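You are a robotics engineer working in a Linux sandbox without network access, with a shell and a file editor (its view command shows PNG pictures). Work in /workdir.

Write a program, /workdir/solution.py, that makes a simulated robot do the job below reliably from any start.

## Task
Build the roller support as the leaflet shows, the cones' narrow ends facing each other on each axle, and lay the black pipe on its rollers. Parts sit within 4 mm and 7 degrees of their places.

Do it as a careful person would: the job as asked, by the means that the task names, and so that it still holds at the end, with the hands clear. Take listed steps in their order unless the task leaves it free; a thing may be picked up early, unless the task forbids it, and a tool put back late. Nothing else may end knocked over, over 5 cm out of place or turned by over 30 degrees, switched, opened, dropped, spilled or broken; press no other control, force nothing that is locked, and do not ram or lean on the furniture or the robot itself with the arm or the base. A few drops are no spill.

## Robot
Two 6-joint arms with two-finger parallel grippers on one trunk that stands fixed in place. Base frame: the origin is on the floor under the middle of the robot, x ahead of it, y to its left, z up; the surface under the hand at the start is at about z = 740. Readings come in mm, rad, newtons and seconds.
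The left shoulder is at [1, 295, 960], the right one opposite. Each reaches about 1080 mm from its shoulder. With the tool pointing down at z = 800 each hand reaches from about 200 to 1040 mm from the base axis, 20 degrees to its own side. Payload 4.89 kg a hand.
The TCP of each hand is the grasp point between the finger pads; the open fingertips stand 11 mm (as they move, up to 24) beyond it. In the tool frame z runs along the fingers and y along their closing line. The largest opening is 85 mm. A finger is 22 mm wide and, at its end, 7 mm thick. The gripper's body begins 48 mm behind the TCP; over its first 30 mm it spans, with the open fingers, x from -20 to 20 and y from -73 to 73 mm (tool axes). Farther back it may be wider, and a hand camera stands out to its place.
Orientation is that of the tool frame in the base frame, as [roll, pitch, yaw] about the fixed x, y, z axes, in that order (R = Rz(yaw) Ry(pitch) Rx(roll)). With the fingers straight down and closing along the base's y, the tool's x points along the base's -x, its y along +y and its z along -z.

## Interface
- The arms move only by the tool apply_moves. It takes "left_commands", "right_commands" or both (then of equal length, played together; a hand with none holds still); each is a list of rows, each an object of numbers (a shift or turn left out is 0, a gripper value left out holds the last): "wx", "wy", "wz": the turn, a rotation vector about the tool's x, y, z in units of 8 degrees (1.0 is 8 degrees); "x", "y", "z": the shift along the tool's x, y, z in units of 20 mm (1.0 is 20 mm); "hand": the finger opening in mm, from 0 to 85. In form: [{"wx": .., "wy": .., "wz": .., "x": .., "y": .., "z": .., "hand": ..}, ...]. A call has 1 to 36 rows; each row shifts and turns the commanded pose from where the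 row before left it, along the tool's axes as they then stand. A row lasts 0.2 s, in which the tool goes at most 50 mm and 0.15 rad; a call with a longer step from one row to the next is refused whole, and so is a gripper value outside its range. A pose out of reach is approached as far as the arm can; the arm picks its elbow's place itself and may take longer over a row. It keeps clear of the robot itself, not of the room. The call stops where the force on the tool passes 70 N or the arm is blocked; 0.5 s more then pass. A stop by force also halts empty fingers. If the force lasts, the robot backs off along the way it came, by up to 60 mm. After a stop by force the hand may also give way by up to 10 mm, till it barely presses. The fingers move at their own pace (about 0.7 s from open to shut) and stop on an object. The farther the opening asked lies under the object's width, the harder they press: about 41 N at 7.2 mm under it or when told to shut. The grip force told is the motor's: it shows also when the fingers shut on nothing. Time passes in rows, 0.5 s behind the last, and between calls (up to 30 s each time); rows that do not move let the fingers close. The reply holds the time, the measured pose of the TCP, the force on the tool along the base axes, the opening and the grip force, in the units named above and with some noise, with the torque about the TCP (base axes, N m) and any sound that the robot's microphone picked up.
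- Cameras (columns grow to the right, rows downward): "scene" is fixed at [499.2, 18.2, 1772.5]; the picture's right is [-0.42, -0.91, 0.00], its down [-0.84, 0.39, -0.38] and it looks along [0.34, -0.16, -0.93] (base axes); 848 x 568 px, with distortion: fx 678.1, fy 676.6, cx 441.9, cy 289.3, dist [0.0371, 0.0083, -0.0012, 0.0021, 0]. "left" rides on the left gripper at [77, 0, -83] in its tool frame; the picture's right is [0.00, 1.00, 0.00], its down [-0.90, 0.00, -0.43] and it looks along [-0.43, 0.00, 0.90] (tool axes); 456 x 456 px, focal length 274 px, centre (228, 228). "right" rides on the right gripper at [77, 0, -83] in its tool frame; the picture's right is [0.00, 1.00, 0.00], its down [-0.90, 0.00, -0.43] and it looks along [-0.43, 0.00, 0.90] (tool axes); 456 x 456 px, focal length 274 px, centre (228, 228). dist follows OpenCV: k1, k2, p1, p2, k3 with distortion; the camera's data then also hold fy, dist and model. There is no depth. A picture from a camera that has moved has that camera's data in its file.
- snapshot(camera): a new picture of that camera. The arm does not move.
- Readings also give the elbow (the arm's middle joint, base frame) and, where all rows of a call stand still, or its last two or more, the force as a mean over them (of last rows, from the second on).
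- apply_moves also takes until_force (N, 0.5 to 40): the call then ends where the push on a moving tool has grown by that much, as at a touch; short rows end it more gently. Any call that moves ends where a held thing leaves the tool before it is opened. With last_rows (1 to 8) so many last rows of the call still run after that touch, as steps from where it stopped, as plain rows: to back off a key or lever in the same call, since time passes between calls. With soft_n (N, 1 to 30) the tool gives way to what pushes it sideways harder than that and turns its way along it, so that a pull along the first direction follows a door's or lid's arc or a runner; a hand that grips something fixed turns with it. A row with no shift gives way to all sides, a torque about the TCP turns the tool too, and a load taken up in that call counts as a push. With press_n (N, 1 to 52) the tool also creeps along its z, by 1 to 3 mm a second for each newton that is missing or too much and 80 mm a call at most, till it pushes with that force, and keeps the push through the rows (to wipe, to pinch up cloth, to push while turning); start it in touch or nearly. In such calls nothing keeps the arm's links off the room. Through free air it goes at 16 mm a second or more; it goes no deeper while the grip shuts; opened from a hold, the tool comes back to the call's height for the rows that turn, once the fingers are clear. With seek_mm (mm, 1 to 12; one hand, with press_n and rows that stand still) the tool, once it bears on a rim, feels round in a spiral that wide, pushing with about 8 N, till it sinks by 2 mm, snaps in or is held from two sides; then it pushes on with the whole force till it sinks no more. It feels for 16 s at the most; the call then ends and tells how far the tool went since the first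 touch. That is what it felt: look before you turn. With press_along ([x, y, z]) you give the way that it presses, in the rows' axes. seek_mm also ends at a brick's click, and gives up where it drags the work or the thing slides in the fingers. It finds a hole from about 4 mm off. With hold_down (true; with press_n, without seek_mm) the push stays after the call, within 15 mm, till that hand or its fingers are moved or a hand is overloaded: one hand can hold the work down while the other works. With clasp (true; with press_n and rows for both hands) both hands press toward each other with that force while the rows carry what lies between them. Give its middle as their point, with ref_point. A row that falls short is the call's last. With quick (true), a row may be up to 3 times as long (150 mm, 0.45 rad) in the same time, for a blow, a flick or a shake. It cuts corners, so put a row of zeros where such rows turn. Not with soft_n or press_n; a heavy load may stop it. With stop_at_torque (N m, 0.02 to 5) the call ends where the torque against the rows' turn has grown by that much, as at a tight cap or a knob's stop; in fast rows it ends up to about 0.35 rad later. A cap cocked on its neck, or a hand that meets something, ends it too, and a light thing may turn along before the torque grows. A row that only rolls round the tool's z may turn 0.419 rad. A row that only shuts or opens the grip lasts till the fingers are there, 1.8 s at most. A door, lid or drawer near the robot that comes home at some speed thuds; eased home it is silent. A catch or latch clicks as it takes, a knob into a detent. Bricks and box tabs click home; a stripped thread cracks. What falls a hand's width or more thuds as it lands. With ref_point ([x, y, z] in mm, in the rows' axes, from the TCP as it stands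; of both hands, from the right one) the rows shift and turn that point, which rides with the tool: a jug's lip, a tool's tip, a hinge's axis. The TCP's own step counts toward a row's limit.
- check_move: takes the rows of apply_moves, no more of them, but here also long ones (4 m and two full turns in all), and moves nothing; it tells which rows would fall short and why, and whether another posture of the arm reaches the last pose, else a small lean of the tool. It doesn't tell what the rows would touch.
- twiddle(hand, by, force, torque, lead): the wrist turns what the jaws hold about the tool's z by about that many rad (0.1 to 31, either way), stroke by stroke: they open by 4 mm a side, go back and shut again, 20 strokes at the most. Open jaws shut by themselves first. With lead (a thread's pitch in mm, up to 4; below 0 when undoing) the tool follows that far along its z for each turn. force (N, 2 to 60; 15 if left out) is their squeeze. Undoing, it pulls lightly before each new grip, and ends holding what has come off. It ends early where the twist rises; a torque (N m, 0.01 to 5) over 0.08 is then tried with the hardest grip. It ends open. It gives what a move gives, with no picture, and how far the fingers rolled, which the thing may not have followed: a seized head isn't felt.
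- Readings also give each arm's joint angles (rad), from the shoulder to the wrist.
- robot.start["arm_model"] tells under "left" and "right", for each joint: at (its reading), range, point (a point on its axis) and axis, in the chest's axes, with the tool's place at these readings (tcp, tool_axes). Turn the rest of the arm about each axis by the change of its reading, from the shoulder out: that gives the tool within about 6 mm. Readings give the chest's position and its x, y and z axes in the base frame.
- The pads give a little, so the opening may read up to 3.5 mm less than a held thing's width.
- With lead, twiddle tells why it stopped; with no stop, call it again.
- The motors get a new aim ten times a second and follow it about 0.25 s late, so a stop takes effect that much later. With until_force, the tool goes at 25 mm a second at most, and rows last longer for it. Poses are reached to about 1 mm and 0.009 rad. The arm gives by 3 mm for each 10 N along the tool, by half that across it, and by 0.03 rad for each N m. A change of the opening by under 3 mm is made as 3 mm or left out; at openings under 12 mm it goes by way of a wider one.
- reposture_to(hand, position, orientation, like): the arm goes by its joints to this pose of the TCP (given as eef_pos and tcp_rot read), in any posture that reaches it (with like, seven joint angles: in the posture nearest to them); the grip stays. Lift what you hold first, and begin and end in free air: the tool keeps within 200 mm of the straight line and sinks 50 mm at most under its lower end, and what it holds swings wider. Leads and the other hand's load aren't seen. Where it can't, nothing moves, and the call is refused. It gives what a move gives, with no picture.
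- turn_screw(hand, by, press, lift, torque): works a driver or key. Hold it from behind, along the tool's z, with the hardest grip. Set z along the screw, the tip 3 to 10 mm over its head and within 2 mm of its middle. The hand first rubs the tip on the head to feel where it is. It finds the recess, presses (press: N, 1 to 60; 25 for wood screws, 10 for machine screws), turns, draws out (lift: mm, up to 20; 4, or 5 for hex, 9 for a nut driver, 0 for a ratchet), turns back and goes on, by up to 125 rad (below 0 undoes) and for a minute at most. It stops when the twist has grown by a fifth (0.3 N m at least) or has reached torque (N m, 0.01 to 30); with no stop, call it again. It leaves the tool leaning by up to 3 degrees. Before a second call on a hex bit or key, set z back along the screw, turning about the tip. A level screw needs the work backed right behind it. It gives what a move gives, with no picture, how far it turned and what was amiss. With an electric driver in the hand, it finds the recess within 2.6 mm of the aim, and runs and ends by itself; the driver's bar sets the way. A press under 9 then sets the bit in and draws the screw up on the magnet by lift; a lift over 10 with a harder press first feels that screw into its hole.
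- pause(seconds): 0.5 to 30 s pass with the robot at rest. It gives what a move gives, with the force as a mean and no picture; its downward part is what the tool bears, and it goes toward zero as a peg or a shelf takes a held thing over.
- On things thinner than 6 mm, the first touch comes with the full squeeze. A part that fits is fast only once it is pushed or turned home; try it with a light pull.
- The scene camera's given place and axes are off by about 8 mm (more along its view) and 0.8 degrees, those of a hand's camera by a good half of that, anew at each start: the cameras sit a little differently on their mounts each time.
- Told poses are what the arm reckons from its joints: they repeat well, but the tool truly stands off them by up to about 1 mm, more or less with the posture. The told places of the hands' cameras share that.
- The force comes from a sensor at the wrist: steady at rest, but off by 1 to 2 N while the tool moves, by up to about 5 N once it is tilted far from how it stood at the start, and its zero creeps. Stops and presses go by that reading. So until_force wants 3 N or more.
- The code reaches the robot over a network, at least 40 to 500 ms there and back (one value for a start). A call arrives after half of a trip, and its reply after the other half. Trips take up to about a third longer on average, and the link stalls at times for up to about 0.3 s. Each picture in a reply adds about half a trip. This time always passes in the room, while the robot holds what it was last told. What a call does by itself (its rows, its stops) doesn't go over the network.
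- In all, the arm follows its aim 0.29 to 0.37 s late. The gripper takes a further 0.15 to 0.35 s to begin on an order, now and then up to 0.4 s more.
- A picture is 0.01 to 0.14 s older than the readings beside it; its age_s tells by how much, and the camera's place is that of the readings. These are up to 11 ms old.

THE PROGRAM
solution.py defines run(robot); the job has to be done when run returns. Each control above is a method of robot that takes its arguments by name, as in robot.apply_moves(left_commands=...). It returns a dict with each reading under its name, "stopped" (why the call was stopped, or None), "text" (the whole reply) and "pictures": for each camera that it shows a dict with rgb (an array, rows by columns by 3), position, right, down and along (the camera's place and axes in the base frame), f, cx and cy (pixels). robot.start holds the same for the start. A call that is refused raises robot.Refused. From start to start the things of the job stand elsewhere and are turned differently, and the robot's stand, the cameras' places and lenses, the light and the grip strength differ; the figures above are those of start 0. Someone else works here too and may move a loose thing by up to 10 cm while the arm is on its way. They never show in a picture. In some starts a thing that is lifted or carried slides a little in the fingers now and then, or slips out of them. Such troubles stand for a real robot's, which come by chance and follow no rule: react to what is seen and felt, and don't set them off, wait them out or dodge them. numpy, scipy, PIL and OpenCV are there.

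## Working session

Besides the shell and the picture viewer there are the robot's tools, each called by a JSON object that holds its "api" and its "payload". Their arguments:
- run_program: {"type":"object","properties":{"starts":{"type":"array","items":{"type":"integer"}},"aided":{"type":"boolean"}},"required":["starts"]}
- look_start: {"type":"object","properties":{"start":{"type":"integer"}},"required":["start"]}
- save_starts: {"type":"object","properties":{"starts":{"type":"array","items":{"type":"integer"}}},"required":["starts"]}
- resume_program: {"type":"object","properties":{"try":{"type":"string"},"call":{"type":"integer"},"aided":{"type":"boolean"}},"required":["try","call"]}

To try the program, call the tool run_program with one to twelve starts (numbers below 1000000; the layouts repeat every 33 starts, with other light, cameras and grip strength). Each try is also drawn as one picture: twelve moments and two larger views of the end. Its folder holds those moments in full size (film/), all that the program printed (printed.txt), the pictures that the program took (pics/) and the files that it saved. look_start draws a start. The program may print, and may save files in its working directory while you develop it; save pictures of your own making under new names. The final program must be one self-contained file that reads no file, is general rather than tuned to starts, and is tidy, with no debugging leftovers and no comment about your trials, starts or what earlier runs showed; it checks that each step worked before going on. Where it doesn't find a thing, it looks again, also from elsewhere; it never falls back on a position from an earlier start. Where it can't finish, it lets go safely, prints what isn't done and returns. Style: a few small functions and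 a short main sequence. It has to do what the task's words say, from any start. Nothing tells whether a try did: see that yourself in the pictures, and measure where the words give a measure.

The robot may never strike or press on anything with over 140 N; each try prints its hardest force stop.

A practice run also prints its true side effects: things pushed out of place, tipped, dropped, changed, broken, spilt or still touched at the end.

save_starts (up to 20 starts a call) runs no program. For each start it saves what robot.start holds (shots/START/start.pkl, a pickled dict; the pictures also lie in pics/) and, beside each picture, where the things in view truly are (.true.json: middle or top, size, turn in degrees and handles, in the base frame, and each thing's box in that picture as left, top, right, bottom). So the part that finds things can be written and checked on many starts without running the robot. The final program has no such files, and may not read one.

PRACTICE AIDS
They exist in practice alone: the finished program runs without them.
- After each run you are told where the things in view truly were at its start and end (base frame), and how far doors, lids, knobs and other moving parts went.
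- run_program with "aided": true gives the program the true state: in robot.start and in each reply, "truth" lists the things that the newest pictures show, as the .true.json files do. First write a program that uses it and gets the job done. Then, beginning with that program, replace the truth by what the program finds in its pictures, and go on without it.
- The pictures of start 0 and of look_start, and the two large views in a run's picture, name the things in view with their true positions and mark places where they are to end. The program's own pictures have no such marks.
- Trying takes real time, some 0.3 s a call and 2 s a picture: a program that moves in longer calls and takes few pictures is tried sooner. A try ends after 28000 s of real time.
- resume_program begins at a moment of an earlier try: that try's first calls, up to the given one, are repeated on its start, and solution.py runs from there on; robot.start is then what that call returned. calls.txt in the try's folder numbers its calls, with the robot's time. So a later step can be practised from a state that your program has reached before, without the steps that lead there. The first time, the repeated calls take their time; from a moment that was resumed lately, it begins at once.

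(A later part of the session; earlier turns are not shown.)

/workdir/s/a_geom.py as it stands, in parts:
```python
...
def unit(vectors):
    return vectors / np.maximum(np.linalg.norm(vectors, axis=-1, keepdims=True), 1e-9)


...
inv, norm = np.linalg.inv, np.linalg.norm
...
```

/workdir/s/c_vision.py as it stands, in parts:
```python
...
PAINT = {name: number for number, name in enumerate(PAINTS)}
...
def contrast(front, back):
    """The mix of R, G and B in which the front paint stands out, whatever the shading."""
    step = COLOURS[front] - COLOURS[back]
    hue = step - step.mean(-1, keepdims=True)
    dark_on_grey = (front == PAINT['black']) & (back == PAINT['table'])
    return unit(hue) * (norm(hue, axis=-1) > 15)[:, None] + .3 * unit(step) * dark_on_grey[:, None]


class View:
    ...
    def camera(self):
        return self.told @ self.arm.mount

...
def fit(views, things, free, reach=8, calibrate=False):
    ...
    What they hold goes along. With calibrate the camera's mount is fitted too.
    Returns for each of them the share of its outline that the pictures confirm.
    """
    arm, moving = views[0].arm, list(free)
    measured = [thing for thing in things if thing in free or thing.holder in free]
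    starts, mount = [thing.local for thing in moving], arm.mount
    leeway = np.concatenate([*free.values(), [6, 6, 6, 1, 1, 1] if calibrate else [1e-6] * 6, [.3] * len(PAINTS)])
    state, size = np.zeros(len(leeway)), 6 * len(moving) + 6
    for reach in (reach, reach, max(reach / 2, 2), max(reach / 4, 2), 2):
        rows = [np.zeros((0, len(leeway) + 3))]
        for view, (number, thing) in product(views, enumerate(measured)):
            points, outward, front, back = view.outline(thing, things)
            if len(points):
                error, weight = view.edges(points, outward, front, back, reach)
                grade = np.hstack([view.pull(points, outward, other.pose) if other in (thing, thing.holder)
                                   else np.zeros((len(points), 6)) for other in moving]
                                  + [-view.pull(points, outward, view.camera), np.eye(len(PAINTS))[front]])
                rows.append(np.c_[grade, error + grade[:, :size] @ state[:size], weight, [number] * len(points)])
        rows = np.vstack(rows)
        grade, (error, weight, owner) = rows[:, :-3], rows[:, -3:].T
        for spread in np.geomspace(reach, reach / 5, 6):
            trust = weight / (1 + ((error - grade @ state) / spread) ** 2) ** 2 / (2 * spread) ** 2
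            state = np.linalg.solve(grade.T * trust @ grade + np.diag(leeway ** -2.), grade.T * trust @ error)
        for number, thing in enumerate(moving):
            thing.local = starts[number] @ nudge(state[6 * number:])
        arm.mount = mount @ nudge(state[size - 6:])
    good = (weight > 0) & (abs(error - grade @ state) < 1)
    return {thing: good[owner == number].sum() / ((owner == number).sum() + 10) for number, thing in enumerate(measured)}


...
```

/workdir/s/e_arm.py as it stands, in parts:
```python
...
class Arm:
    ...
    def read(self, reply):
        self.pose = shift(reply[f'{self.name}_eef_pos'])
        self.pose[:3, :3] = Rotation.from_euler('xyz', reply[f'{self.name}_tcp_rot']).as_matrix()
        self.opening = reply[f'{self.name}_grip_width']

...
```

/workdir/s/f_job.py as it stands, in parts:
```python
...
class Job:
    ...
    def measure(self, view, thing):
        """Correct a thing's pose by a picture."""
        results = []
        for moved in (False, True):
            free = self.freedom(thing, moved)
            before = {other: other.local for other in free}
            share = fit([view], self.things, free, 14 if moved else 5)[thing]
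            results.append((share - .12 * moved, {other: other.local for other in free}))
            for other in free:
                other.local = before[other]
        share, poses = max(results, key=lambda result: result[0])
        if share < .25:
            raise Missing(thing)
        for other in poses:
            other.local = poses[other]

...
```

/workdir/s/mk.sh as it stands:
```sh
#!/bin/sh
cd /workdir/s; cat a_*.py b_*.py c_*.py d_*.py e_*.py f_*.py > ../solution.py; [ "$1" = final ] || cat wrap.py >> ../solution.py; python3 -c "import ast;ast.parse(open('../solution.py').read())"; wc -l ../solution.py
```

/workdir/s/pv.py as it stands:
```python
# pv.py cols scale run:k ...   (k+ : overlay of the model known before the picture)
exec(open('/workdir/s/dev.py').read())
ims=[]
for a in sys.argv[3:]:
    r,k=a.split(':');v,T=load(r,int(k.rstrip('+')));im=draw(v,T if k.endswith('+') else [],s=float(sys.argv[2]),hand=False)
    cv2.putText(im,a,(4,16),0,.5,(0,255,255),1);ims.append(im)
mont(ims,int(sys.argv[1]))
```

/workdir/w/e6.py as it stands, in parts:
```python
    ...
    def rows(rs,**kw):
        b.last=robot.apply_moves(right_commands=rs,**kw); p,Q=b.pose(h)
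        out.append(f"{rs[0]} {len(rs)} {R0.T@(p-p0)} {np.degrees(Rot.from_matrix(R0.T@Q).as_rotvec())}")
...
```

```bash
cd /workdir; cat runs/016_start0/log.txt | cut -c1-220
```

```text
   5.6 c3   search p0 bench 0.7400530503978779 [903.2 -139.8 733.6 0 0 0.4]  0.7s
  13.3 c7   fit p2 bench 0.94 [-6.9 -1.2 0 0 0 -0.4]  mount [-1.9 2.3 -9.7 0.5 0.2 0.4]
  13.3 c7   fit p2 bench 0.93 [-0.1 -0.3 0 0 0 0]  mount [-2.2 2.2 -9.8 0.5 0.2 0.4]
  13.3 c7   search p2 chair 0.7591339648173207 [865.6 -154.0 740.0 0 0 21.6] err[0.9 -1.2 0.5] tilt0/0 1.8s
  13.3 c7   search p2 cheek 0.9659863945578231 [743.4 108.8 785.0 0 0 -53.6] err[-0.3 -1.9 0.5] tilt0/0 0.7s
  33.6 c13   fit p5 bench 0.90 [0.2 0.9 0 0 0 0]  | chair 0.88 [-0.4 1.3 0 0 0 0.1] err[0 -0.2 0.5] tilt0/0 | cheek 0.96 [-0.6 0.5 0 0 0 0] err[-0.3 -1.1 0.5] tilt0/0 mount [-1.4 2.2 -9.3 0.5 0.2 0.4]
  33.6 c13   fit p5 bench 0.91 [0 0 0 0 0 0]  | chair 0.88 [0 0 0 0 0 0] err[0 -0.2 0.5] tilt0/0 | cheek 0.96 [0 0 0 0 0 0] err[-0.3 -1.1 0.5] tilt0/0 mount [-1.4 2.2 -9.3 0.5 0.2 0.4]
  57.4 c20   fit p8 bench 0.87 [0.4 -0.9 0 0 0 -0.3]  | chair 0.84 [0 -1.2 0 0 0 -0.4] err[0.3 -0.9 0.5] tilt0/0 | cheek 0.97 [0.9 1.1 0 0 0 -0.3] err[1.2 -1.3 0.5] tilt0/0 mount [0.5 -0.4 -1.9 -0.4 -0.7 0.2]
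  57.4 c20   fit p8 bench 0.87 [-0.6 -0.3 0 0 0 -0.2]  | chair 0.84 [-0.7 0.1 0 0 0 -0.1] err[-0.4 -0.9 0.5] tilt0/0 | cheek 0.97 [-0.1 0.2 0 0 0 -0.2] err[1.3 -1.1 0.5] tilt0/0 mount [0.7 -0.4 -1.8 -0.5 -0.8 0.3]
  57.4 c20 PLAN sleeve right cost 1.7 from [885.8 -324.5 794.4] to [874.1 -204.1 795.0] held [-6.0 0 12.7] axis [-1.0 0 0]
  69.5 c23   see p9 sleeve 0.73[-0.4 0 0 0 0 0.1] 0.73[-0.3 0 0 0 0 0.1] -> [-0.4 0 0 0 0 0.1] err[-0.6 -0.1 0.4] tilt90/90
  80.4 c29   see p10 sleeve HELD 0.59[0.2 0 0.2 0 0 0] 0.60[0.7 0 -0.2 0 -1.7 0] -> [0.2 0 0.2 0 0 0] err[0 -0.7 -0.5] tilt90/90
  80.4 c29   see p10 chair 0.59[0 0 0 0 0 -0.1] 0.66[1.7 0.7 0 0 0 0.3] -> [0 0 0 0 0 -0.1] err[-0.5 -0.7 0.5] tilt0/0
  84.6 c31   see p11 sleeve HELD 0.60[0.1 0 0 0 0 0] 0.62[0.9 0 -0.9 0 1.5 0] -> [0.1 0 0 0 0 0] err[-0.4 0.1 -0.5] tilt90/90
  95.1 c34   slide left -1.2 F [-4.6, 0.8, 0.7] off [1.2 0.6 -0.3] axis [1.0 0 0]
 100.7 c38   see p12 sleeve 0.42[-0.1 0.1 0 0 0 0] 0.38[-0.1 0 0 0 0 0] -> [-0.1 0.1 0 0 0 0] err[0.3 -0.5 0.7] tilt90/90
 100.7 c38 PLAN sleeve left cost 2.2 from [890.5 42.9 794.4] to [838.0 -110.4 795.0] held [-5.9 0 13.5] axis [-1.0 0 0.1]
 109.9 c41   see p13 sleeve 0.66[-0.4 0 0 0 0 0] 0.69[-0.4 0 0 0 0 0.1] -> [-0.4 0 0 0 0 0] err[1.2 -0.5 0.4] tilt90/90
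 121.3 c47   see p14 sleeve HELD 0.50[-0.1 0 -0.1 0 0 0] 0.48[-1.3 0 0.8 0 -1.2 0] -> [-0.1 0 -0.1 0 0 0] err[1.2 0 -0.1] tilt90/90
 121.3 c47   see p14 chair 0.38[0.4 -0.6 0 0 0 0.1] 0.50[3.7 -1.6 0 0 0 -0.2] -> [0.4 -0.6 0 0 0 0.1] err[0.5 -1.2 0.5] tilt0/0
 125.9 c49   see p15 sleeve HELD 0.32[-0.1 0 -0.1 0 0 0] 0.49[0 0 -0.7 0 1.6 0] -> [0 0 -0.7 0 1.6 0] err[1.8 0.4 -0.4] tilt90/92
 136.7 c52   slide left -1.3 F [-3.5, 0.0, -0.1] off [1.3 1.1 -1.4] axis [1.0 0 0]
 142.0 c56   see p16 sleeve 0.30[0.7 0.1 0 0 0 0] 0.30[0.4 0 0 0 0 0] -> [0.7 0.1 0 0 0 0] err[2.5 0.3 -0.4] tilt90/92
 142.0 c56 PLAN cone right cost 0.0 from [880.4 -385.4 794.4] to [853.0 -212.4 795.0] held [10.0 0 5.4] axis [-1.0 0 0]
 150.8 c59   see p17 cone 0.69[-0.8 0.1 0 0 -0.1 0.1] 0.69[-0.8 0.1 0 0 -0.1 0.1] -> [-0.8 0.1 0 0 -0.1 0.1] err[0 -0.2 0.4] tilt90/90
 163.9 c66   see p18 cone HELD 0.50[0 0 -0.1 0 0 0] 0.63[1.1 0 -1.7 0 0.2 0] -> [1.1 0 -1.7 0 0.2 0] err[0.8 0 -1.0] tilt90/90
 163.9 c66   see p18 chair 0.56[0.1 0.5 0 0 0 -0.1] 0.65[0.6 1.5 0 0 0 0.4] -> [0.1 0.5 0 0 0 -0.1] err[0.6 -0.1 0.5] tilt0/0
 168.5 c68   see p19 cone HELD 0.65[0.1 0 0.1 0 0 0] 0.65[0.1 0 0.2 0 0.2 0] -> [0.1 0 0.1 0 0 0] err[0.1 -0.5 -2.0] tilt90/90
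 178.3 c71   STOP right row 6 (right hand): the force on the tool changed by as muc [861.8, -207.5, 801.9] F [-2.0, -0.9, -3.1] w 49.6
 178.3 c71   slide left -0.7 F [-2.0, -0.9, -3.1] off [0.7 0.8 -0.5] axis [1.0 0 0]
 182.8 c75   see p20 cone 0.92[-1.0 -0.3 0 0 0 -0.1] 0.92[-1.0 -0.4 0 0 0 -0.1] -> [-1.0 -0.3 0 0 0 -0.1] err[0 -0.4 0.5] tilt90/90
 182.8 c75 PLAN cone right cost 0.1 from [881.2 -465.3 794.4] to [815.9 -118.7 795.0] held [10.0 0 5.4] axis [-1.0 0 0]
 186.0 c77   see p21 cone 0.75[-0.3 0 0 0 -0.1 0.1] 0.75[-0.3 0 0 0 -0.1 0.1] -> [-0.3 0 0 0 -0.1 0.1] err[0.1 -0.1 0.4] tilt90/90
 198.5 c83   see p22 cone HELD 0.19[-0.1 0 -0.1 0 0 0] 0.52[-0.7 0 -0.5 0 -2.6 0] -> [-0.7 0 -0.5 0 -2.6 0] err[-0.4 -0.3 -0.5] tilt90/87
 198.5 c83   see p22 chair 0.65[0.5 -0.1 0 0 0 0.1] 0.58[1.1 0 0 0 0 0.3] -> [0.5 -0.1 0 0 0 0.1] err[0.7 -0.2 0.5] tilt0/0
 203.3 c85   see p23 cone HELD 0.55[0.3 0 0.2 0 0 0] 0.65[1.1 0 -0.6 0 1.9 0] -> [0.3 0 0.2 0 0 0] err[-1.1 -0.1 -0.5] tilt87/90
 212.7 c88   STOP right row 6 (right hand): the force on the tool changed by as muc [825.4, -114.8, 800.3] F [0.2, -0.4, 0.4] w 49.2
 212.7 c88   slide left 1.2 F [0.2, -0.4, 0.4] off [-1.2 0.3 -0.1] axis [1.0 0 0]
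 217.3 c92   see p24 cone 0.91[0.6 -0.3 0 0 -0.1 0] 0.91[0.7 -0.3 0 0 -0.1 0] -> [0.6 -0.3 0 0 -0.1 0] err[0.1 -0.7 0.9] tilt90/90
 217.3 c92 PLAN cone right cost 1.9 from [885.7 104.9 794.4] to [824.6 -222.5 795.0] held [-9.7 0 7.8] axis [1.0 0 0.3]
 224.0 c94   see p25 cone 0.66[-0.3 0 0 0 0.2 0.1] 0.66[-0.3 0 0 0 0.2 0.1] -> [-0.3 0 0 0 0.2 0.1] err[0.7 -0.1 0.4] tilt90/90
 238.9 c100   see p26 cone HELD 0.66[0.3 0 -0.1 0 -0.1 0] 0.67[0 0 -0.7 0 -1.0 0] -> [0.3 0 -0.1 0 -0.1 0] err[0.1 -0.3 -0.1] tilt90/90
 238.9 c100   see p26 chair 0.63[0.4 0 0 0 0 0] 0.61[0.2 -0.4 0 0 0 -0.2] -> [0.4 0 0 0 0 0] err[0.4 0.1 0.5] tilt0/0
 243.7 c102   see p27 cone HELD 0.69[0.1 0 -0.1 0 0 0] 0.71[-0.5 0 -1.0 0 -1.3 0] -> [0.1 0 -0.1 0 0 0] err[-0.1 -0.6 -0.2] tilt90/90
 252.6 c105   STOP right row 7 (right hand): the force on the tool changed by as muc [818.2, -224.4, 805.1] F [-0.4, -0.9, -1.4] w 49.6
 252.6 c105   slide left 0.2 F [-0.4, -0.9, -1.4] off [-0.2 -0.3 0.1] axis [1.0 0 0]
 257.1 c109   see p28 cone 0.91[-0.4 -0.3 0.1 0 -0.2 0.1] 0.91[-0.5 -0.4 0 0 -0.2 0.1] -> [-0.4 -0.3 0.1 0 -0.2 0.1] err[-0.4 -0.8 1.1] tilt90/90
 257.1 c109 PLAN cone left cost 0.9 from [882.6 184.9 794.4] to [787.6 -129.9 795.0] held [9.9 0 9.0] axis [-1.0 0 0.1]
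 266.8 c112   see p29 cone 0.46[-0.7 0.1 0.1 0 0 0] 0.46[-0.8 0.1 0.1 0 0 0] -> [-0.7 0.1 0.1 0 0 0] err[1.4 -0.1 0.5] tilt90/90
 282.3 c118   see p30 cone HELD 0.12[0 0 0 0 0 0] 0.31[-1.9 0 0.5 0 -6.6 0] -> [0 0 0 0 0 0] err[-0.2 -0.7 0] tilt90/90
 282.3 c118  TROUBLE in measure Missing the cone is not where it was
```

```bash
cd /workdir; python3 s/pv.py 3 1.4 16:12+ 16:15+ 16:16+ 16:22+ 16:29+ 16:30+
```

```text
(no output)
```

View /workdir/w/m0.png

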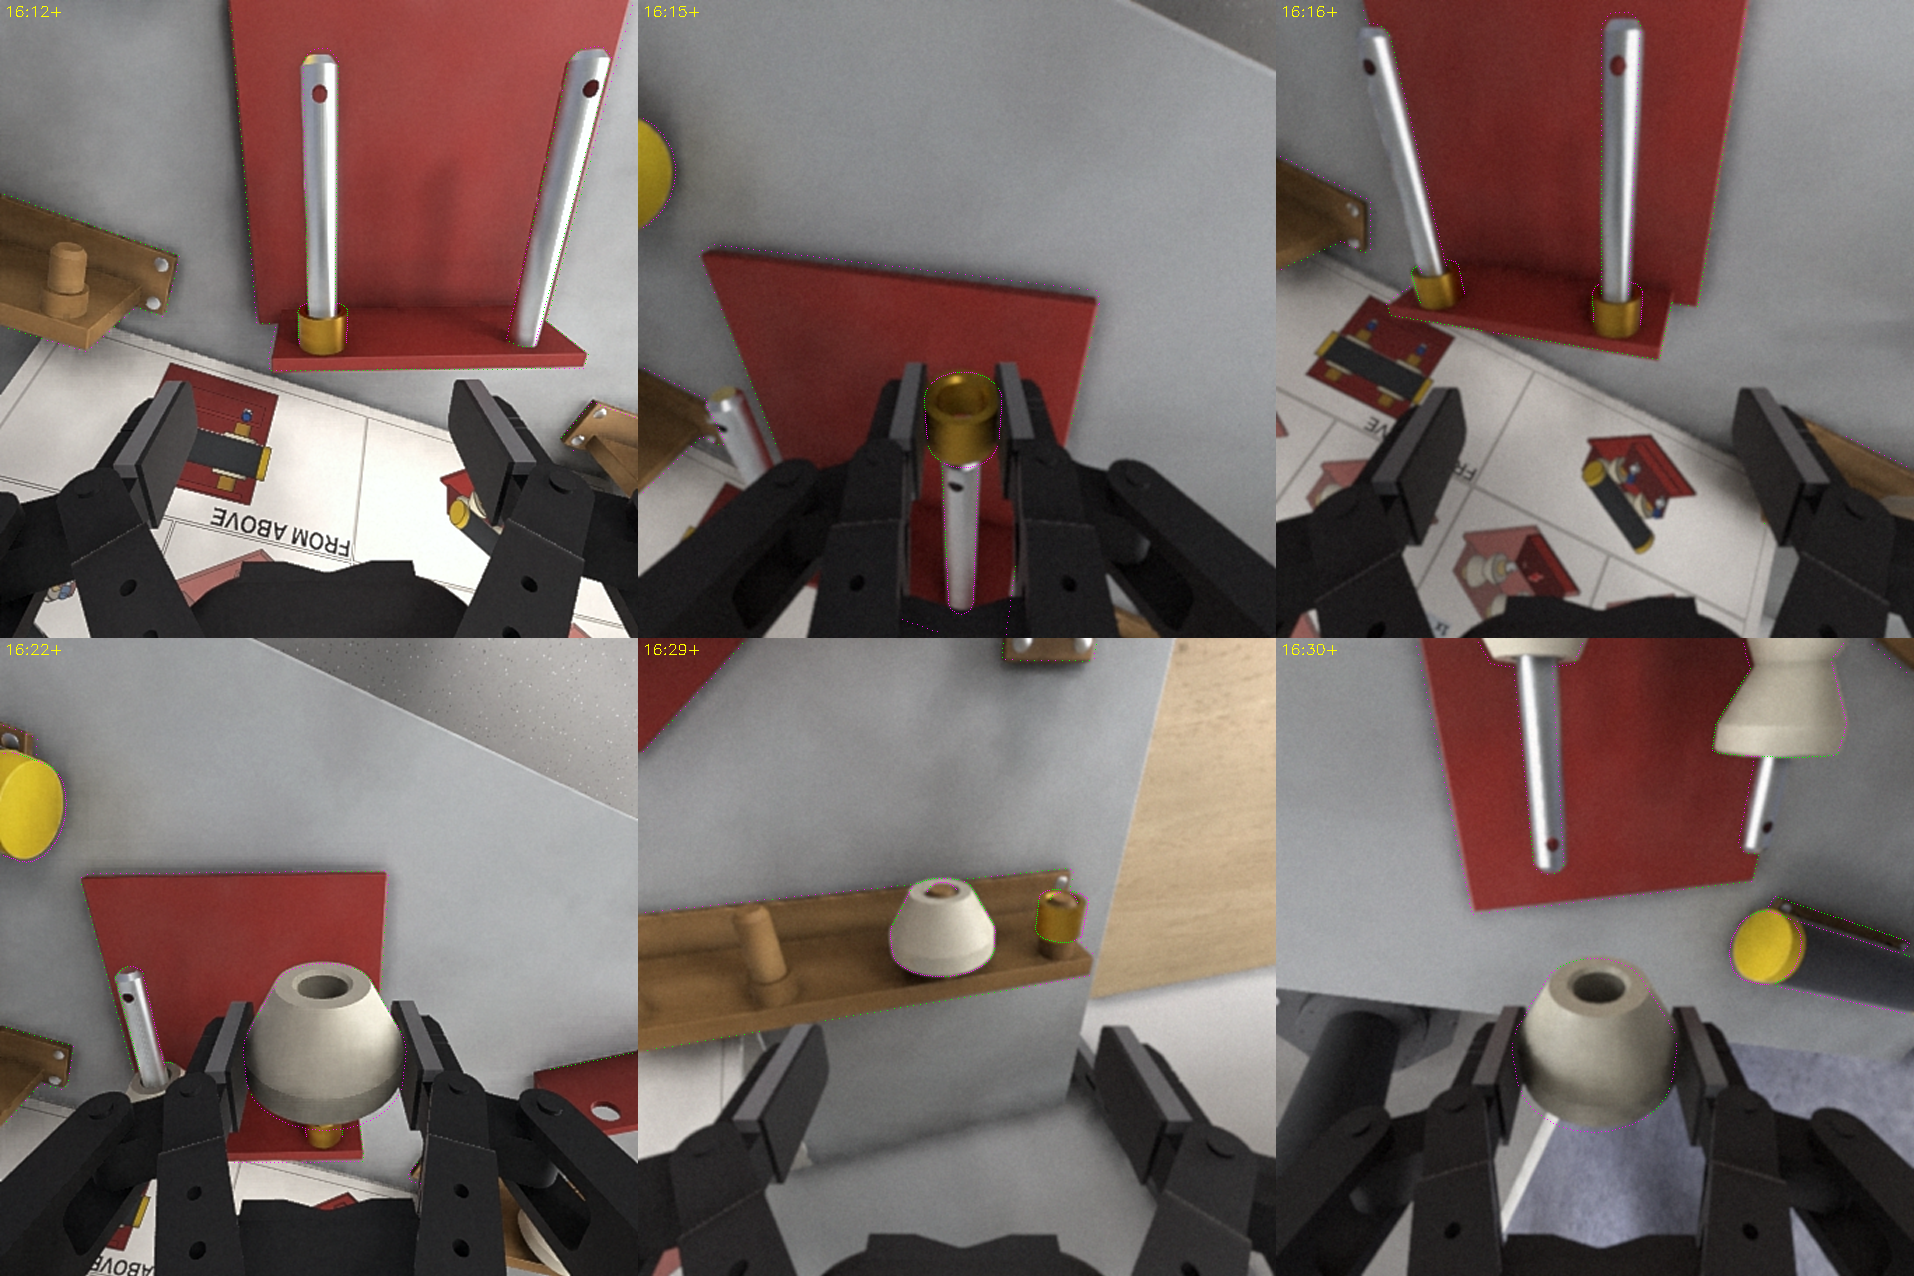

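```bash
cd /workdir/s; python3 - <<'EOF'
def sub(f,a,b,n=1):
    s=open(f).read(); assert s.count(a)>=1,(f,a); open(f,'w').write(s.replace(a,b) if n==0 else s.replace(a,b,n))
sub('c_vision.py','''    dark_on_grey = (front == PAINT['black']) & (back == PAINT['table'])
    return unit(hue) * (norm(hue, axis=-1) > 15)[:, None] + .3 * unit(step) * dark_on_grey[:, None]''','''    stark = (front == PAINT['black']) & (back == PAINT['table']) | (front == PAINT['cream']) & (back == PAINT['hand'])
    return unit(hue) * (norm(hue, axis=-1) > 15)[:, None] + .3 * unit(step) * stark[:, None]''')
sub('c_vision.py','''np.zeros((0, len(leeway) + 3))''','''np.zeros((0, len(leeway) + 4))''')
sub('c_vision.py','''                rows.append(np.c_[grade, error + grade[:, :size] @ state[:size], weight, [number] * len(points)])''','''                slack = np.maximum(1, .7 * view.focal / norm(points - view.camera[:3, 3], axis=1))
                rows.append(np.c_[grade, error + grade[:, :size] @ state[:size], weight, slack, [number] * len(points)])''')
sub('c_vision.py','''grade, (error, weight, owner) = rows[:, :-3], rows[:, -3:].T''','''grade, (error, weight, slack, owner) = rows[:, :-4], rows[:, -4:].T''')
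sub('c_vision.py','''abs(error - grade @ state) < 1)''','''abs(error - grade @ state) < slack)''')
sub('c_vision.py','''(reach, reach, max(reach / 2, 2), max(reach / 4, 2), 2)''','''(reach, reach, max(reach / 2, 3), max(reach / 4, 3), 3)''')
sub('f_job.py','if share < .25:','if share < .25 and thing.holder not in self.arms:')
EOF
./mk.sh
```

```text
989 ../solution.py
```

{"api": "run_program", "payload": {"starts": [0,1,2,3], "aided": true}}

```text
start 0: the program ran to its end; ended at 528 s after 236 calls; force stops 0; side effects: none; picture: runs/017_start0/film.png
truly, at the start (base frame, mm): roller chair middle [796.0, -180.0, 774.0], turned -68.0 degrees; spacer sleeve middle [888.0, 247.0, 794.0], turned -90.0 degrees; cone roller middle [881.0, 185.0, 794.0], turned -90.0 degrees; cone roller middle [881.0, 105.0, 794.0], turned -90.0 degrees; spacer sleeve middle [888.0, 43.0, 794.0], turned -90.0 degrees; linch pin middle [690.0, 250.0, 774.0], turned -90.0 degrees; spacer sleeve middle [888.0, -323.0, 794.0], turned -90.0 degrees; cone roller middle [881.0, -385.0, 794.0], turned -90.0 degrees; cone roller middle [881.0, -465.0, 794.0], turned -90.0 degrees; spacer sleeve middle [888.0, -527.0, 794.0], turned -90.0 degrees; linch pin middle [750.0, 250.0, 774.0], turned -90.0 degrees; front cheek middle [755.0, 119.0, 769.0], turned 126.0 degrees; heating pipe middle [716.0, -410.0, 770.0], turned -180.0 degrees
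truly, at the end (base frame, mm): roller chair middle [796.0, -180.0, 774.0], turned -68.0 degrees; spacer sleeve middle [765.0, -138.0, 794.0], turned -68.0 degrees; cone roller middle [788.0, -129.0, 794.0], turned 112.0 degrees; cone roller middle [825.0, -222.0, 794.0], turned 112.0 degrees; spacer sleeve middle [838.0, -109.0, 794.0], turned -68.0 degrees; linch pin middle [681.0, -279.0, 748.0], turned -75.0 degrees; spacer sleeve middle [875.0, -202.0, 794.0], turned -68.0 degrees; cone roller middle [853.0, -211.0, 794.0], turned -68.0 degrees; cone roller middle [816.0, -118.0, 794.0], turned -68.0 degrees; spacer sleeve middle [802.0, -231.0, 794.0], turned -68.0 degrees; linch pin middle [782.0, -239.0, 802.0], turned -113.0 degrees; front cheek middle [760.0, -195.0, 779.0], turned -68.0 degrees; heating pipe middle [716.0, -410.0, 770.0], turned -180.0 degrees
Not done: no hand can bring a pin

start 1: the program ran to its end; ended at 419 s after 168 calls; force stops 0; side effects: none; picture: runs/017_start1/film.png
truly, at the start (base frame, mm): roller chair middle [740.0, 23.0, 774.0], turned -174.0 degrees; spacer sleeve middle [888.0, 247.0, 794.0], turned -90.0 degrees; cone roller middle [881.0, 185.0, 794.0], turned -90.0 degrees; cone roller middle [881.0, 105.0, 794.0], turned -90.0 degrees; spacer sleeve middle [888.0, 43.0, 794.0], turned -90.0 degrees; linch pin middle [690.0, 250.0, 774.0], turned -90.0 degrees; spacer sleeve middle [888.0, -323.0, 794.0], turned -90.0 degrees; cone roller middle [881.0, -385.0, 794.0], turned -90.0 degrees; cone roller middle [881.0, -465.0, 794.0], turned -90.0 degrees; spacer sleeve middle [888.0, -527.0, 794.0], turned -90.0 degrees; linch pin middle [750.0, 250.0, 774.0], turned -90.0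 degrees; front cheek middle [705.0, 172.0, 769.0], turned -6.0 degrees; heating pipe middle [716.0, -410.0, 770.0], turned -180.0 degrees
truly, at the end (base frame, mm): roller chair middle [740.0, 23.0, 774.0], turned -174.0 degrees; spacer sleeve middle [789.0, 80.0, 759.0], turned -161.0 degrees; cone roller middle [791.0, 17.0, 794.0], turned 6.0 degrees; cone roller middle [692.0, 6.0, 794.0], turned 6.0 degrees; spacer sleeve middle [797.0, -36.0, 794.0], turned -174.0 degrees; linch pin middle [690.0, 250.0, 774.0], turned -90.0 degrees; spacer sleeve middle [697.0, -47.0, 794.0], turned -174.0 degrees; cone roller middle [695.0, -23.0, 794.0], turned -174.0 degrees; cone roller middle [794.0, -13.0, 794.0], turned -174.0 degrees; spacer sleeve middle [689.0, 30.0, 794.0], turned -174.0 degrees; linch pin middle [750.0, 250.0, 774.0], turned -90.0 degrees; front cheek middle [705.0, 172.0, 769.0], turned -6.0 degrees; heating pipe middle [716.0, -410.0, 770.0], turned -180.0 degrees
Not done: no hand can bring a sleeve

start 2: the program ran to its end; ended at 128 s after 47 calls; force stops 0; side effects: none; picture: runs/017_start2/film.png
truly, at the start (base frame, mm): roller chair middle [791.0, -138.0, 774.0], turned 171.0 degrees; spacer sleeve middle [938.0, 197.0, 794.0], turned -90.0 degrees; cone roller middle [932.0, 135.0, 794.0], turned -90.0 degrees; cone roller middle [932.0, 55.0, 794.0], turned -90.0 degrees; spacer sleeve middle [937.0, -7.0, 794.0], turned -90.0 degrees; linch pin middle [740.0, 200.0, 774.0], turned -90.0 degrees; spacer sleeve middle [937.0, -373.0, 794.0], turned -90.0 degrees; cone roller middle [931.0, -435.0, 794.0], turned -90.0 degrees; cone roller middle [931.0, -515.0, 794.0], turned -90.0 degrees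; spacer sleeve middle [937.0, -577.0, 794.0], turned -90.0 degrees; linch pin middle [800.0, 200.0, 774.0], turned -90.0 degrees; front cheek middle [780.0, 61.0, 769.0], turned -45.0 degrees; heating pipe middle [765.0, -460.0, 770.0], turned -180.0 degrees
truly, at the end (base frame, mm): roller chair middle [791.0, -138.0, 774.0], turned 171.0 degrees; spacer sleeve middle [938.0, 197.0, 794.0], turned -90.0 degrees; cone roller middle [932.0, 135.0, 794.0], turned -90.0 degrees; cone roller middle [932.0, 55.0, 794.0], turned -90.0 degrees; spacer sleeve middle [937.0, -7.0, 794.0], turned -90.0 degrees; linch pin middle [740.0, 200.0, 774.0], turned -90.0 degrees; spacer sleeve middle [986.0, 14.0, 752.0], turned 90.0 degrees; cone roller middle [931.0, -435.0, 794.0], turned -90.0 degrees; cone roller middle [931.0, -515.0, 794.0], turned -90.0 degrees; spacer sleeve middle [937.0, -577.0, 794.0], turned -90.0 degrees; linch pin middle [800.0, 200.0, 774.0], turned -90.0 degrees; front cheek middle [780.0, 61.0, 769.0], turned -45.0 degrees; heating pipe middle [765.0, -460.0, 770.0], turned -180.0 degrees
Not done: the sleeve is lost

start 3: the program ran to its end; ended at 103 s after 37 calls; force stops 0; side effects: rs base is still touched; rs sleeve1 is still touched; picture: runs/017_start3/film.png
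truly, at the start (base frame, mm): roller chair middle [790.0, -149.0, 774.0], turned -102.0 degrees; spacer sleeve middle [888.0, 197.0, 794.0], turned -90.0 degrees; cone roller middle [882.0, 135.0, 794.0], turned -90.0 degrees; cone roller middle [882.0, 55.0, 794.0], turned -90.0 degrees; spacer sleeve middle [887.0, -7.0, 794.0], turned -90.0 degrees; linch pin middle [690.0, 200.0, 774.0], turned -90.0 degrees; spacer sleeve middle [887.0, -373.0, 794.0], turned -90.0 degrees; cone roller middle [881.0, -435.0, 794.0], turned -90.0 degrees; cone roller middle [881.0, -515.0, 794.0], turned -90.0 degrees; spacer sleeve middle [887.0, -577.0, 794.0], turned -90.0 degrees; linch pin middle [750.0, 200.0, 774.0], turned -90.0 degrees; front cheek middle [711.0, 51.0, 769.0], turned 148.0 degrees; heating pipe middle [715.0, -460.0, 770.0], turned -180.0 degrees
truly, at the end (base frame, mm): roller chair middle [790.0, -149.0, 774.0], turned -102.0 degrees; spacer sleeve middle [888.0, 197.0, 794.0], turned -90.0 degrees; cone roller middle [882.0, 135.0, 794.0], turned -90.0 degrees; cone roller middle [882.0, 55.0, 794.0], turned -90.0 degrees; spacer sleeve middle [887.0, -7.0, 794.0], turned -90.0 degrees; linch pin middle [690.0, 200.0, 774.0], turned -90.0 degrees; spacer sleeve middle [861.0, -114.0, 821.0], turned 78.0 degrees; cone roller middle [881.0, -435.0, 794.0], turned -90.0 degrees; cone roller middle [881.0, -515.0, 794.0], turned -90.0 degrees; spacer sleeve middle [887.0, -577.0, 794.0], turned -90.0 degrees; linch pin middle [750.0, 200.0, 774.0], turned -90.0 degrees; front cheek middle [711.0, 51.0, 769.0], turned 148.0 degrees; heating pipe middle [715.0, -460.0, 770.0], turned -180.0 degrees; leaflet middle [1040.0, -193.0, 873.0], turned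 -91.0 degrees
Not done: the sleeve did not go home
```

```bash
cd /workdir; for s in 0; do echo == $s; tail -n +68 runs/017_start$s/log.txt | cut -c1-200; done;  echo == 1; tail -n 16 runs/017_start1/log.txt | cut -c1-200; echo == 2; tail -n 14 runs/017_start2/log.txt | cut -c1-200; echo == 3; head -n 8 runs/017_start3/log.txt | cut -c1-200
```

```text
== 0
 367.9 c156   see p39 sleeve HELD 0.44[-0.1 0 -0.1 0 0 0] 0.48[0.9 0 -1.6 0 1.0 0] -> [-0.1 0 -0.1 0 0 0] err[0.8 0.1 -0.5] tilt90/90
 374.9 c159   STOP left row 6 (left hand): the force on the tool changed by as much [759.1, -140.3, 808.0] F [-2.0, 1.0, -1.3] w 23.7
 374.9 c159   slide left 1.9 F [-2.0, 1.0, -1.3] off [-1.9 1.0 0.1] axis [1.0 0 0]
 380.1 c163   see p40 sleeve 0.58[-0.5 0 0 0 0 0] 0.56[-0.1 -0.1 0 0 0 0] -> [-0.5 0 0 0 0 0] err[0.1 -0.9 1.1] tilt90/90
 380.1 c163 PLAN cheek right cost 0.3 from [745.1 109.4 785.0] to [774.5 -189.9 795.7] held [0 0 8.0] axis [1.0 0 0]
 390.8 c166   see p41 cheek 0.85[-0.1 -0.7 0 0 0 0.3] 0.91[-1.0 -0.7 0 0 0 0.5] -> [-0.1 -0.7 0 0 0 0.3] err[0.9 -1.7 0.5] tilt0/0
 405.8 c172   see p42 cheek HELD 0.84[0 0 0 0 0 0] 0.90[-1.8 0 -0.8 0 -0.2 0] -> [0 0 0 0 0 0] err[0.3 1.1 -0.4] tilt0/0
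 405.8 c172   see p42 chair 0.49[-0.7 1.4 0 0 0 0.2] 0.78[-1.1 2.1 0 0 0 0.6] -> [-1.1 2.1 0 0 0 0.6] err[0.4 0 0.5] tilt0/0
 411.6 c174   see p43 cheek HELD 0.87[0 0 0 0 0 0] 0.88[-1.6 0 -0.8 0 -0.2 0] -> [0 0 0 0 0 0] err[-0.3 1.5 -0.7] tilt0/0
 417.9 c177   slide left 0.0 F [-5.6, -2.7, 0.3] off [0 0.5 -0.6] axis [1.0 0 0]
 423.5 c181   see p44 cheek 0.85[-1.1 0.1 0 0 0 0] 0.85[-1.1 0.1 0 0 0 0] -> [-1.1 0.1 0 0 0 0] err[0 -0.1 0.6] tilt0/0
 423.5 c181 PLAN pin right cost 1.9 from [691.7 250.9 774.5] to [782.1 -239.5 802.0] held [4.9 0 31.3] axis [0.3 0 1.0]
 431.0 c183   see p45 pin 0.84[-0.1 -0.1 0.1 0 0 0] 0.84[-0.1 -0.1 0.1 0 0 0] -> [-0.1 -0.1 0.1 0 0 0] err[0.4 0 0.6] tilt180/180
 443.7 c189   see p46 pin HELD 0.39[0 0 0 0 0 0] 0.65[3.3 0 -3.8 0 -0.8 0] -> [3.3 0 -3.8 0 -0.8 0] err[3.4 1.3 -3.5] tilt180/179
 443.7 c189   see p46 chair 0.76[0.5 -0.3 0 0 0 0] 0.76[0.5 -0.3 0 0 0 0] -> [0.5 -0.3 0 0 0 0] err[0.8 -0.1 0.5] tilt0/0
 447.5 c191   see p47 pin HELD 0.71[0.1 0 0.1 0 0 0] 0.74[1.4 0 -1.1 0 -0.6 0] -> [0.1 0 0.1 0 0 0] err[4.1 1.2 -3.4] tilt179/180
 451.8 c193   STOP right row 4 (right hand): the force on the tool changed by as muc [778.9, -241.5, 856.6] F [-0.1, 0.9, 1.6] w 15.2
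 451.8 c193   slide left 19.1 F [-0.1, 0.9, 1.6] off [3.5 -0.6 19.1] axis [1.0 0 0]
 454.7 c196   see p48 pin HELD 0.02[0 0 0 0 0 0] 0.80[-0.4 0 -2.7 0 -1.3 0] -> [-0.4 0 -2.7 0 -1.3 0] err[7.1 2.2 -4.8] tilt176/179
 454.7 c196   see p48 chair 0.75[0.3 -0.1 0 0 0 0] 0.75[0.3 -0.2 0 0 0 -0.1] -> [0.3 -0.1 0 0 0 0] err[1.1 -0.1 0.5] tilt0/0
 458.3 c198   see p49 pin HELD 0.77[0.1 0 0.1 0 0 0] 0.75[0.3 0 0 0 0.4 0] -> [0.1 0 0.1 0 0 0] err[7.7 2.9 -4.5] tilt177/180
 462.8 c200   STOP right row 4 (right hand): the force on the tool changed by as muc [774.5, -242.5, 855.6] F [-0.1, -0.9, 2.8] w 15.2
 462.8 c200   slide left 18.7 F [-0.1, -0.9, 2.8] off [2.2 0.4 18.7] axis [1.0 0 0]
 465.8 c203   see p50 pin HELD 0.45[-0.1 0 -0.1 0 0 0] 0.75[-0.1 0 -1.0 0 -0.5 0] -> [-0.1 0 -1.0 0 -0.5 0] err[8.9 3.0 -5.7] tilt173/179
 465.8 c203   see p50 chair 0.75[-0.3 0 0 0 0 -0.1] 0.75[-0.3 0 0 0 0 -0.1] -> [-0.3 0 0 0 0 -0.1] err[0.8 -0.1 0.5] tilt0/0
 469.3 c205   see p51 pin HELD 0.76[-0.2 0 -0.1 0 0 0] 0.75[-0.9 0 0.7 0 -0.1 0] -> [-0.2 0 -0.1 0 0 0] err[8.8 3.0 -5.9] tilt174/180
 475.6 c208   slide left -1.5 F [-6.4, -2.1, 3.7] off [-2.4 -0.7 -1.5] axis [1.0 0 0]
 481.2 c212   see p52 pin 0.07[-0.3 0 0 0 0 0] 0.07[-0.3 0 0 0 0 0] -> [0 0 0 0 0 0] err[99.6 38.0 52.5] tilt90/179
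 481.2 c212  TROUBLE in measure Missing the pin is not where it was
 489.8 c217   search p54 pin 0.7692307692307693 [711.8 -270.9 746.6 -2.1 9.8 15.4] err[30.8 8.1 -1.4] tilt90/100 0.3s
 489.8 c217 PLAN pin right cost 2.7 from [750.3 249.6 774.5] to [782.6 -239.5 802.0] held [5.7 0 31.8] axis [0.4 0 0.9]
 494.2 c219   see p55 pin 0.85[-0.5 0.1 0 0 0 0] 0.85[-0.5 0.1 0 0 0 0] -> [-0.5 0.1 0 0 0 0] err[-0.1 -0.5 1.0] tilt180/180
 506.8 c225   see p56 pin HELD 0.46[-0.1 0 -0.1 0 0 0] 0.67[3.2 0 -2.9 0 -5.6 0] -> [3.2 0 -2.9 0 -5.6 0] err[2.0 1.0 -2.3] tilt180/175
 506.8 c225   see p56 chair 0.65[0.3 0 0 0 0 0] 0.68[0.5 0 0 0 0 -0.1] -> [0.3 0 0 0 0 0] err[1.1 0 0.5] tilt0/0
 510.6 c227   see p57 pin HELD 0.64[0 0 0 0 0 0] 0.66[0.8 0 -1.5 0 -0.7 0] -> [0 0 0 0 0 0] err[2.6 0.6 -2.1] tilt174/180
 517.2 c230   slide left -1.1 F [5.5, 1.0, 4.5] off [1.5 0.4 -1.1] axis [1.0 0 0]
 523.2 c234   see p58 pin 0.70[-0.3 -0.3 0 0 0 0.2] 0.76[0.1 -0.2 0 0 0 0.2] -> [-0.3 -0.3 0 0 0 0.2] err[2.1 1.4 -0.8] tilt176/179
 523.2 c234  TROUBLE in plan Trouble no hand can bring a pin
== 1
 328.9 c131   see p33 sleeve 0.21[1.5 0 0 0 0 0] 0.71[-5.8 0 0 0 0 0] -> [-5.8 0 0 0 0 0] err[-1.4 -0.2 0.4] tilt90/90
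 343.0 c137   see p34 sleeve HELD 0.50[0.1 0 0.1 0 0 0] 0.60[1.8 0 -1.3 0 -1.2 0] -> [0.1 0 0.1 0 0 0] err[-0.6 0.5 0.1] tilt90/90
 343.0 c137   see p34 chair 0.36[-0.7 -0.3 0 0 0 0] 0.57[-1.6 -0.9 0 0 0 -0.4] -> [-1.6 -0.9 0 0 0 -0.4] err[-0.7 -1.1 0.5] tilt0/0
 347.5 c139   see p35 sleeve HELD 0.58[0.2 0 0.2 0 0 0] 0.60[1.2 0 -0.7 0 0.5 0] -> [0.2 0 0.2 0 0 0] err[-0.8 0.7 0.1] tilt90/90
 355.0 c142   STOP right row 7 (right hand): the force on the tool changed by as muc [688.0, 37.4, 806.8] F [0.5, 1.0, 0.0] w 23.1
 355.0 c142   slide left 1.3 F [0.5, 1.0, 0.0] off [-1.3 0.7 -0.2] axis [1.0 0 0]
 360.2 c146   see p36 sleeve 0.60[0.1 0 0 0 0 0.1] 0.61[0.3 0 0 0 0 0.1] -> [0.1 0 0 0 0 0.1] err[-0.3 1.7 0.7] tilt90/90
 360.2 c146 PLAN sleeve left cost 4.0 from [886.6 246.8 794.4] to [787.6 41.1 795.0] held [-5.9 0 13.5] axis [-1.0 0 0.1]
 372.0 c149   see p37 sleeve 0.79[0 -0.1 -0.1 0 0 0.1] 0.79[0 -0.1 -0.1 0 0 0.1] -> [0 -0.1 -0.1 0 0 0.1] err[-0.2 -1.0 0.3] tilt90/90
 384.6 c155   see p38 sleeve HELD 0.66[0.1 0 0.1 0 0 0] 0.61[-0.1 0 0.2 0 -2.9 0] -> [0.1 0 0.1 0 0 0] err[-0.2 -0.4 -0.6] tilt90/90
 384.6 c155   see p38 chair 0.37[0.4 0.8 0 0 0 0] 0.71[1.9 2.3 0 0 0 0.5] -> [1.9 2.3 0 0 0 0.5] err[1.2 -2.0 0.5] tilt0/0
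 388.7 c156   STOP left row 15 (left hand): the held thing left the tool; the comma [779.5, 95.5, 812.0] F [1.1, -2.3, 1.8] w 0.0
 388.7 c156  TROUBLE in put Missing the sleeve is not where it was
 401.3 c162   search p40 sleeve 0 [783.4 87.7 800.8 12.2 -10.9 -82.6] err[-5.6 7.7 41.8] tilt0/90 0.3s
 410.4 c166   search p42 sleeve 0.5454545454545454 [701.9 -339.4 752.0 0 0 90.4] err[4.9 -292.4 -42.0] tilt90/90 0.5s
 410.4 c166  TROUBLE in plan Trouble no hand can bring a sleeve
== 2
  34.5 c13   fit p5 bench 0.88 [-0.7 0.8 0 0 0 0]  | chair 0.91 [-0.7 -1.4 0 0 0 -0.1] err[0.5 0.2 0.5] tilt0/0 | cheek 0.98 [1.1 0.3 0 0 0 -0.1] err[0.4 0.7 0.5] tilt0/0 mount [1.5 3.3 -9.4 0 0.3 0]
  34.5 c13   fit p5 bench 0.88 [0 0 0 0 0 0]  | chair 0.91 [0 0 0 0 0 0] err[0.5 0.2 0.5] tilt0/0 | cheek 0.98 [0 0 0 0 0 0] err[0.4 0.7 0.5] tilt0/0 mount [1.5 3.3 -9.4 0 0.3 0]
  58.4 c20   fit p8 bench 0.90 [-0.3 0.1 0 0 0 -0.1]  | chair 0.81 [0.3 -0.8 0 0 0 -0.1] err[-0.2 0 0.5] tilt0/0 | cheek 0.98 [0.5 -0.2 0 0 0 0] err[0.2 1.2 0.5] tilt0/0 mount [3.4 4.0 -3.7 0.3 -0.5 0
  58.4 c20   fit p8 bench 0.90 [-0.2 -0.1 0 0 0 -0.1]  | chair 0.81 [0 -0.3 0 0 0 -0.1] err[-0.3 0 0.5] tilt0/0 | cheek 0.98 [0 -0.1 0 0 0 -0.1] err[0.2 1.3 0.5] tilt0/0 mount [3.4 4.1 -3.7 0.3 -0.5 0
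  58.4 c20 PLAN sleeve right cost 1.9 from [936.3 -373.0 794.4] to [731.2 -194.4 795.0] held [-5.9 0 13.5] axis [-1.0 0 0.1]
  71.1 c23   see p9 sleeve 0.69[0 -0.1 0 0 0 0.1] 0.69[0 -0.1 0 0 0 0.1] -> [0 -0.1 0 0 0 0.1] err[0.2 0 0.4] tilt90/90
  81.3 c28   STOP right row 5 (right hand): the held thing left the tool; the comma [883.4, -331.0, 874.6] F [-0.9, 0.1, 0.1] w 0.0
  81.3 c28   SOUND ['heard: thud']
  81.3 c28  TROUBLE in travel Missing the sleeve is not where it was
  91.0 c33   search p11 sleeve 0 [890.3 -332.7 862.0 0.7 1.2 -14.3] err[-46.7 244.3 68.0] tilt90/91 0.3s
 100.0 c37   search p13 sleeve 0 [890.3 -332.7 862.0 0.7 1.2 -14.3] err[-46.7 244.3 68.0] tilt90/91 0.6s
 109.4 c41   search p15 sleeve 0 [890.3 -332.7 862.0 0.7 1.2 -14.3] err[-46.7 244.3 68.0] tilt90/91 0.9s
 122.0 c45   search p17 sleeve 0 [890.3 -332.7 862.0 0.7 1.2 -14.3] err[-46.7 244.3 68.0] tilt90/91 1.1s
 122.0 c45  TROUBLE in find_again Trouble the sleeve is lost
== 3
   6.0 c3   search p0 bench 0.8448275862068966 [894.8 -183.5 751.3 0 0 -0.1]  1.1s
  14.5 c7   fit p2 bench 0.90 [1.6 -2.6 0 0 0 0.3]  mount [-2.9 -1.4 9.2 0.6 0.1 -0.2]
  14.5 c7   fit p2 bench 0.90 [0.1 -1.4 0 0 0 -0.1]  mount [-4.2 -1.5 9.2 0.6 0.1 -0.1]
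  14.5 c7   search p2 chair 0.6080645161290322 [718.9 -131.8 740.0 0 0 168.1] err[1.2 2.0 0.5] tilt0/0 1.9s
  14.5 c7   search p2 cheek 0.8869257950530035 [703.4 40.6 785.0 0 0 -31.4] err[-0.3 1.6 0.5] tilt0/0 1.0s
  35.4 c13   fit p5 bench 0.88 [0.2 -1.9 0 0 0 -0.1]  | chair 0.57 [-1.5 1.5 0 0 0 -0.1] err[2.3 0.2 0.5] tilt0/0 | cheek 0.96 [1.0 -0.9 0 0 0 -0.2] err[0.1 0.3 0.5] tilt0/0 mount [-5.6 -2.6 9.3 0.4 0
  35.4 c13   fit p5 bench 0.88 [0 0 0 0 0 0]  | chair 0.57 [0 0 0 0 0 0] err[2.3 0.2 0.5] tilt0/0 | cheek 0.96 [0 0 0 0 0 0] err[0.1 0.3 0.5] tilt0/0 mount [-5.6 -2.6 9.3 0.4 0 -0.1]
  59.4 c20   fit p8 bench 0.90 [0.9 -0.3 0 0 0 -0.1]  | chair 0.54 [1.9 -0.4 0 0 0 -0.7] err[0.4 0 0.5] tilt0/0 | cheek 0.97 [1.3 1.0 0 0 0 -0.2] err[1.7 0.4 0.5] tilt0/0 mount [-0.3 -0.8 -7.8 0.8 0.4
```

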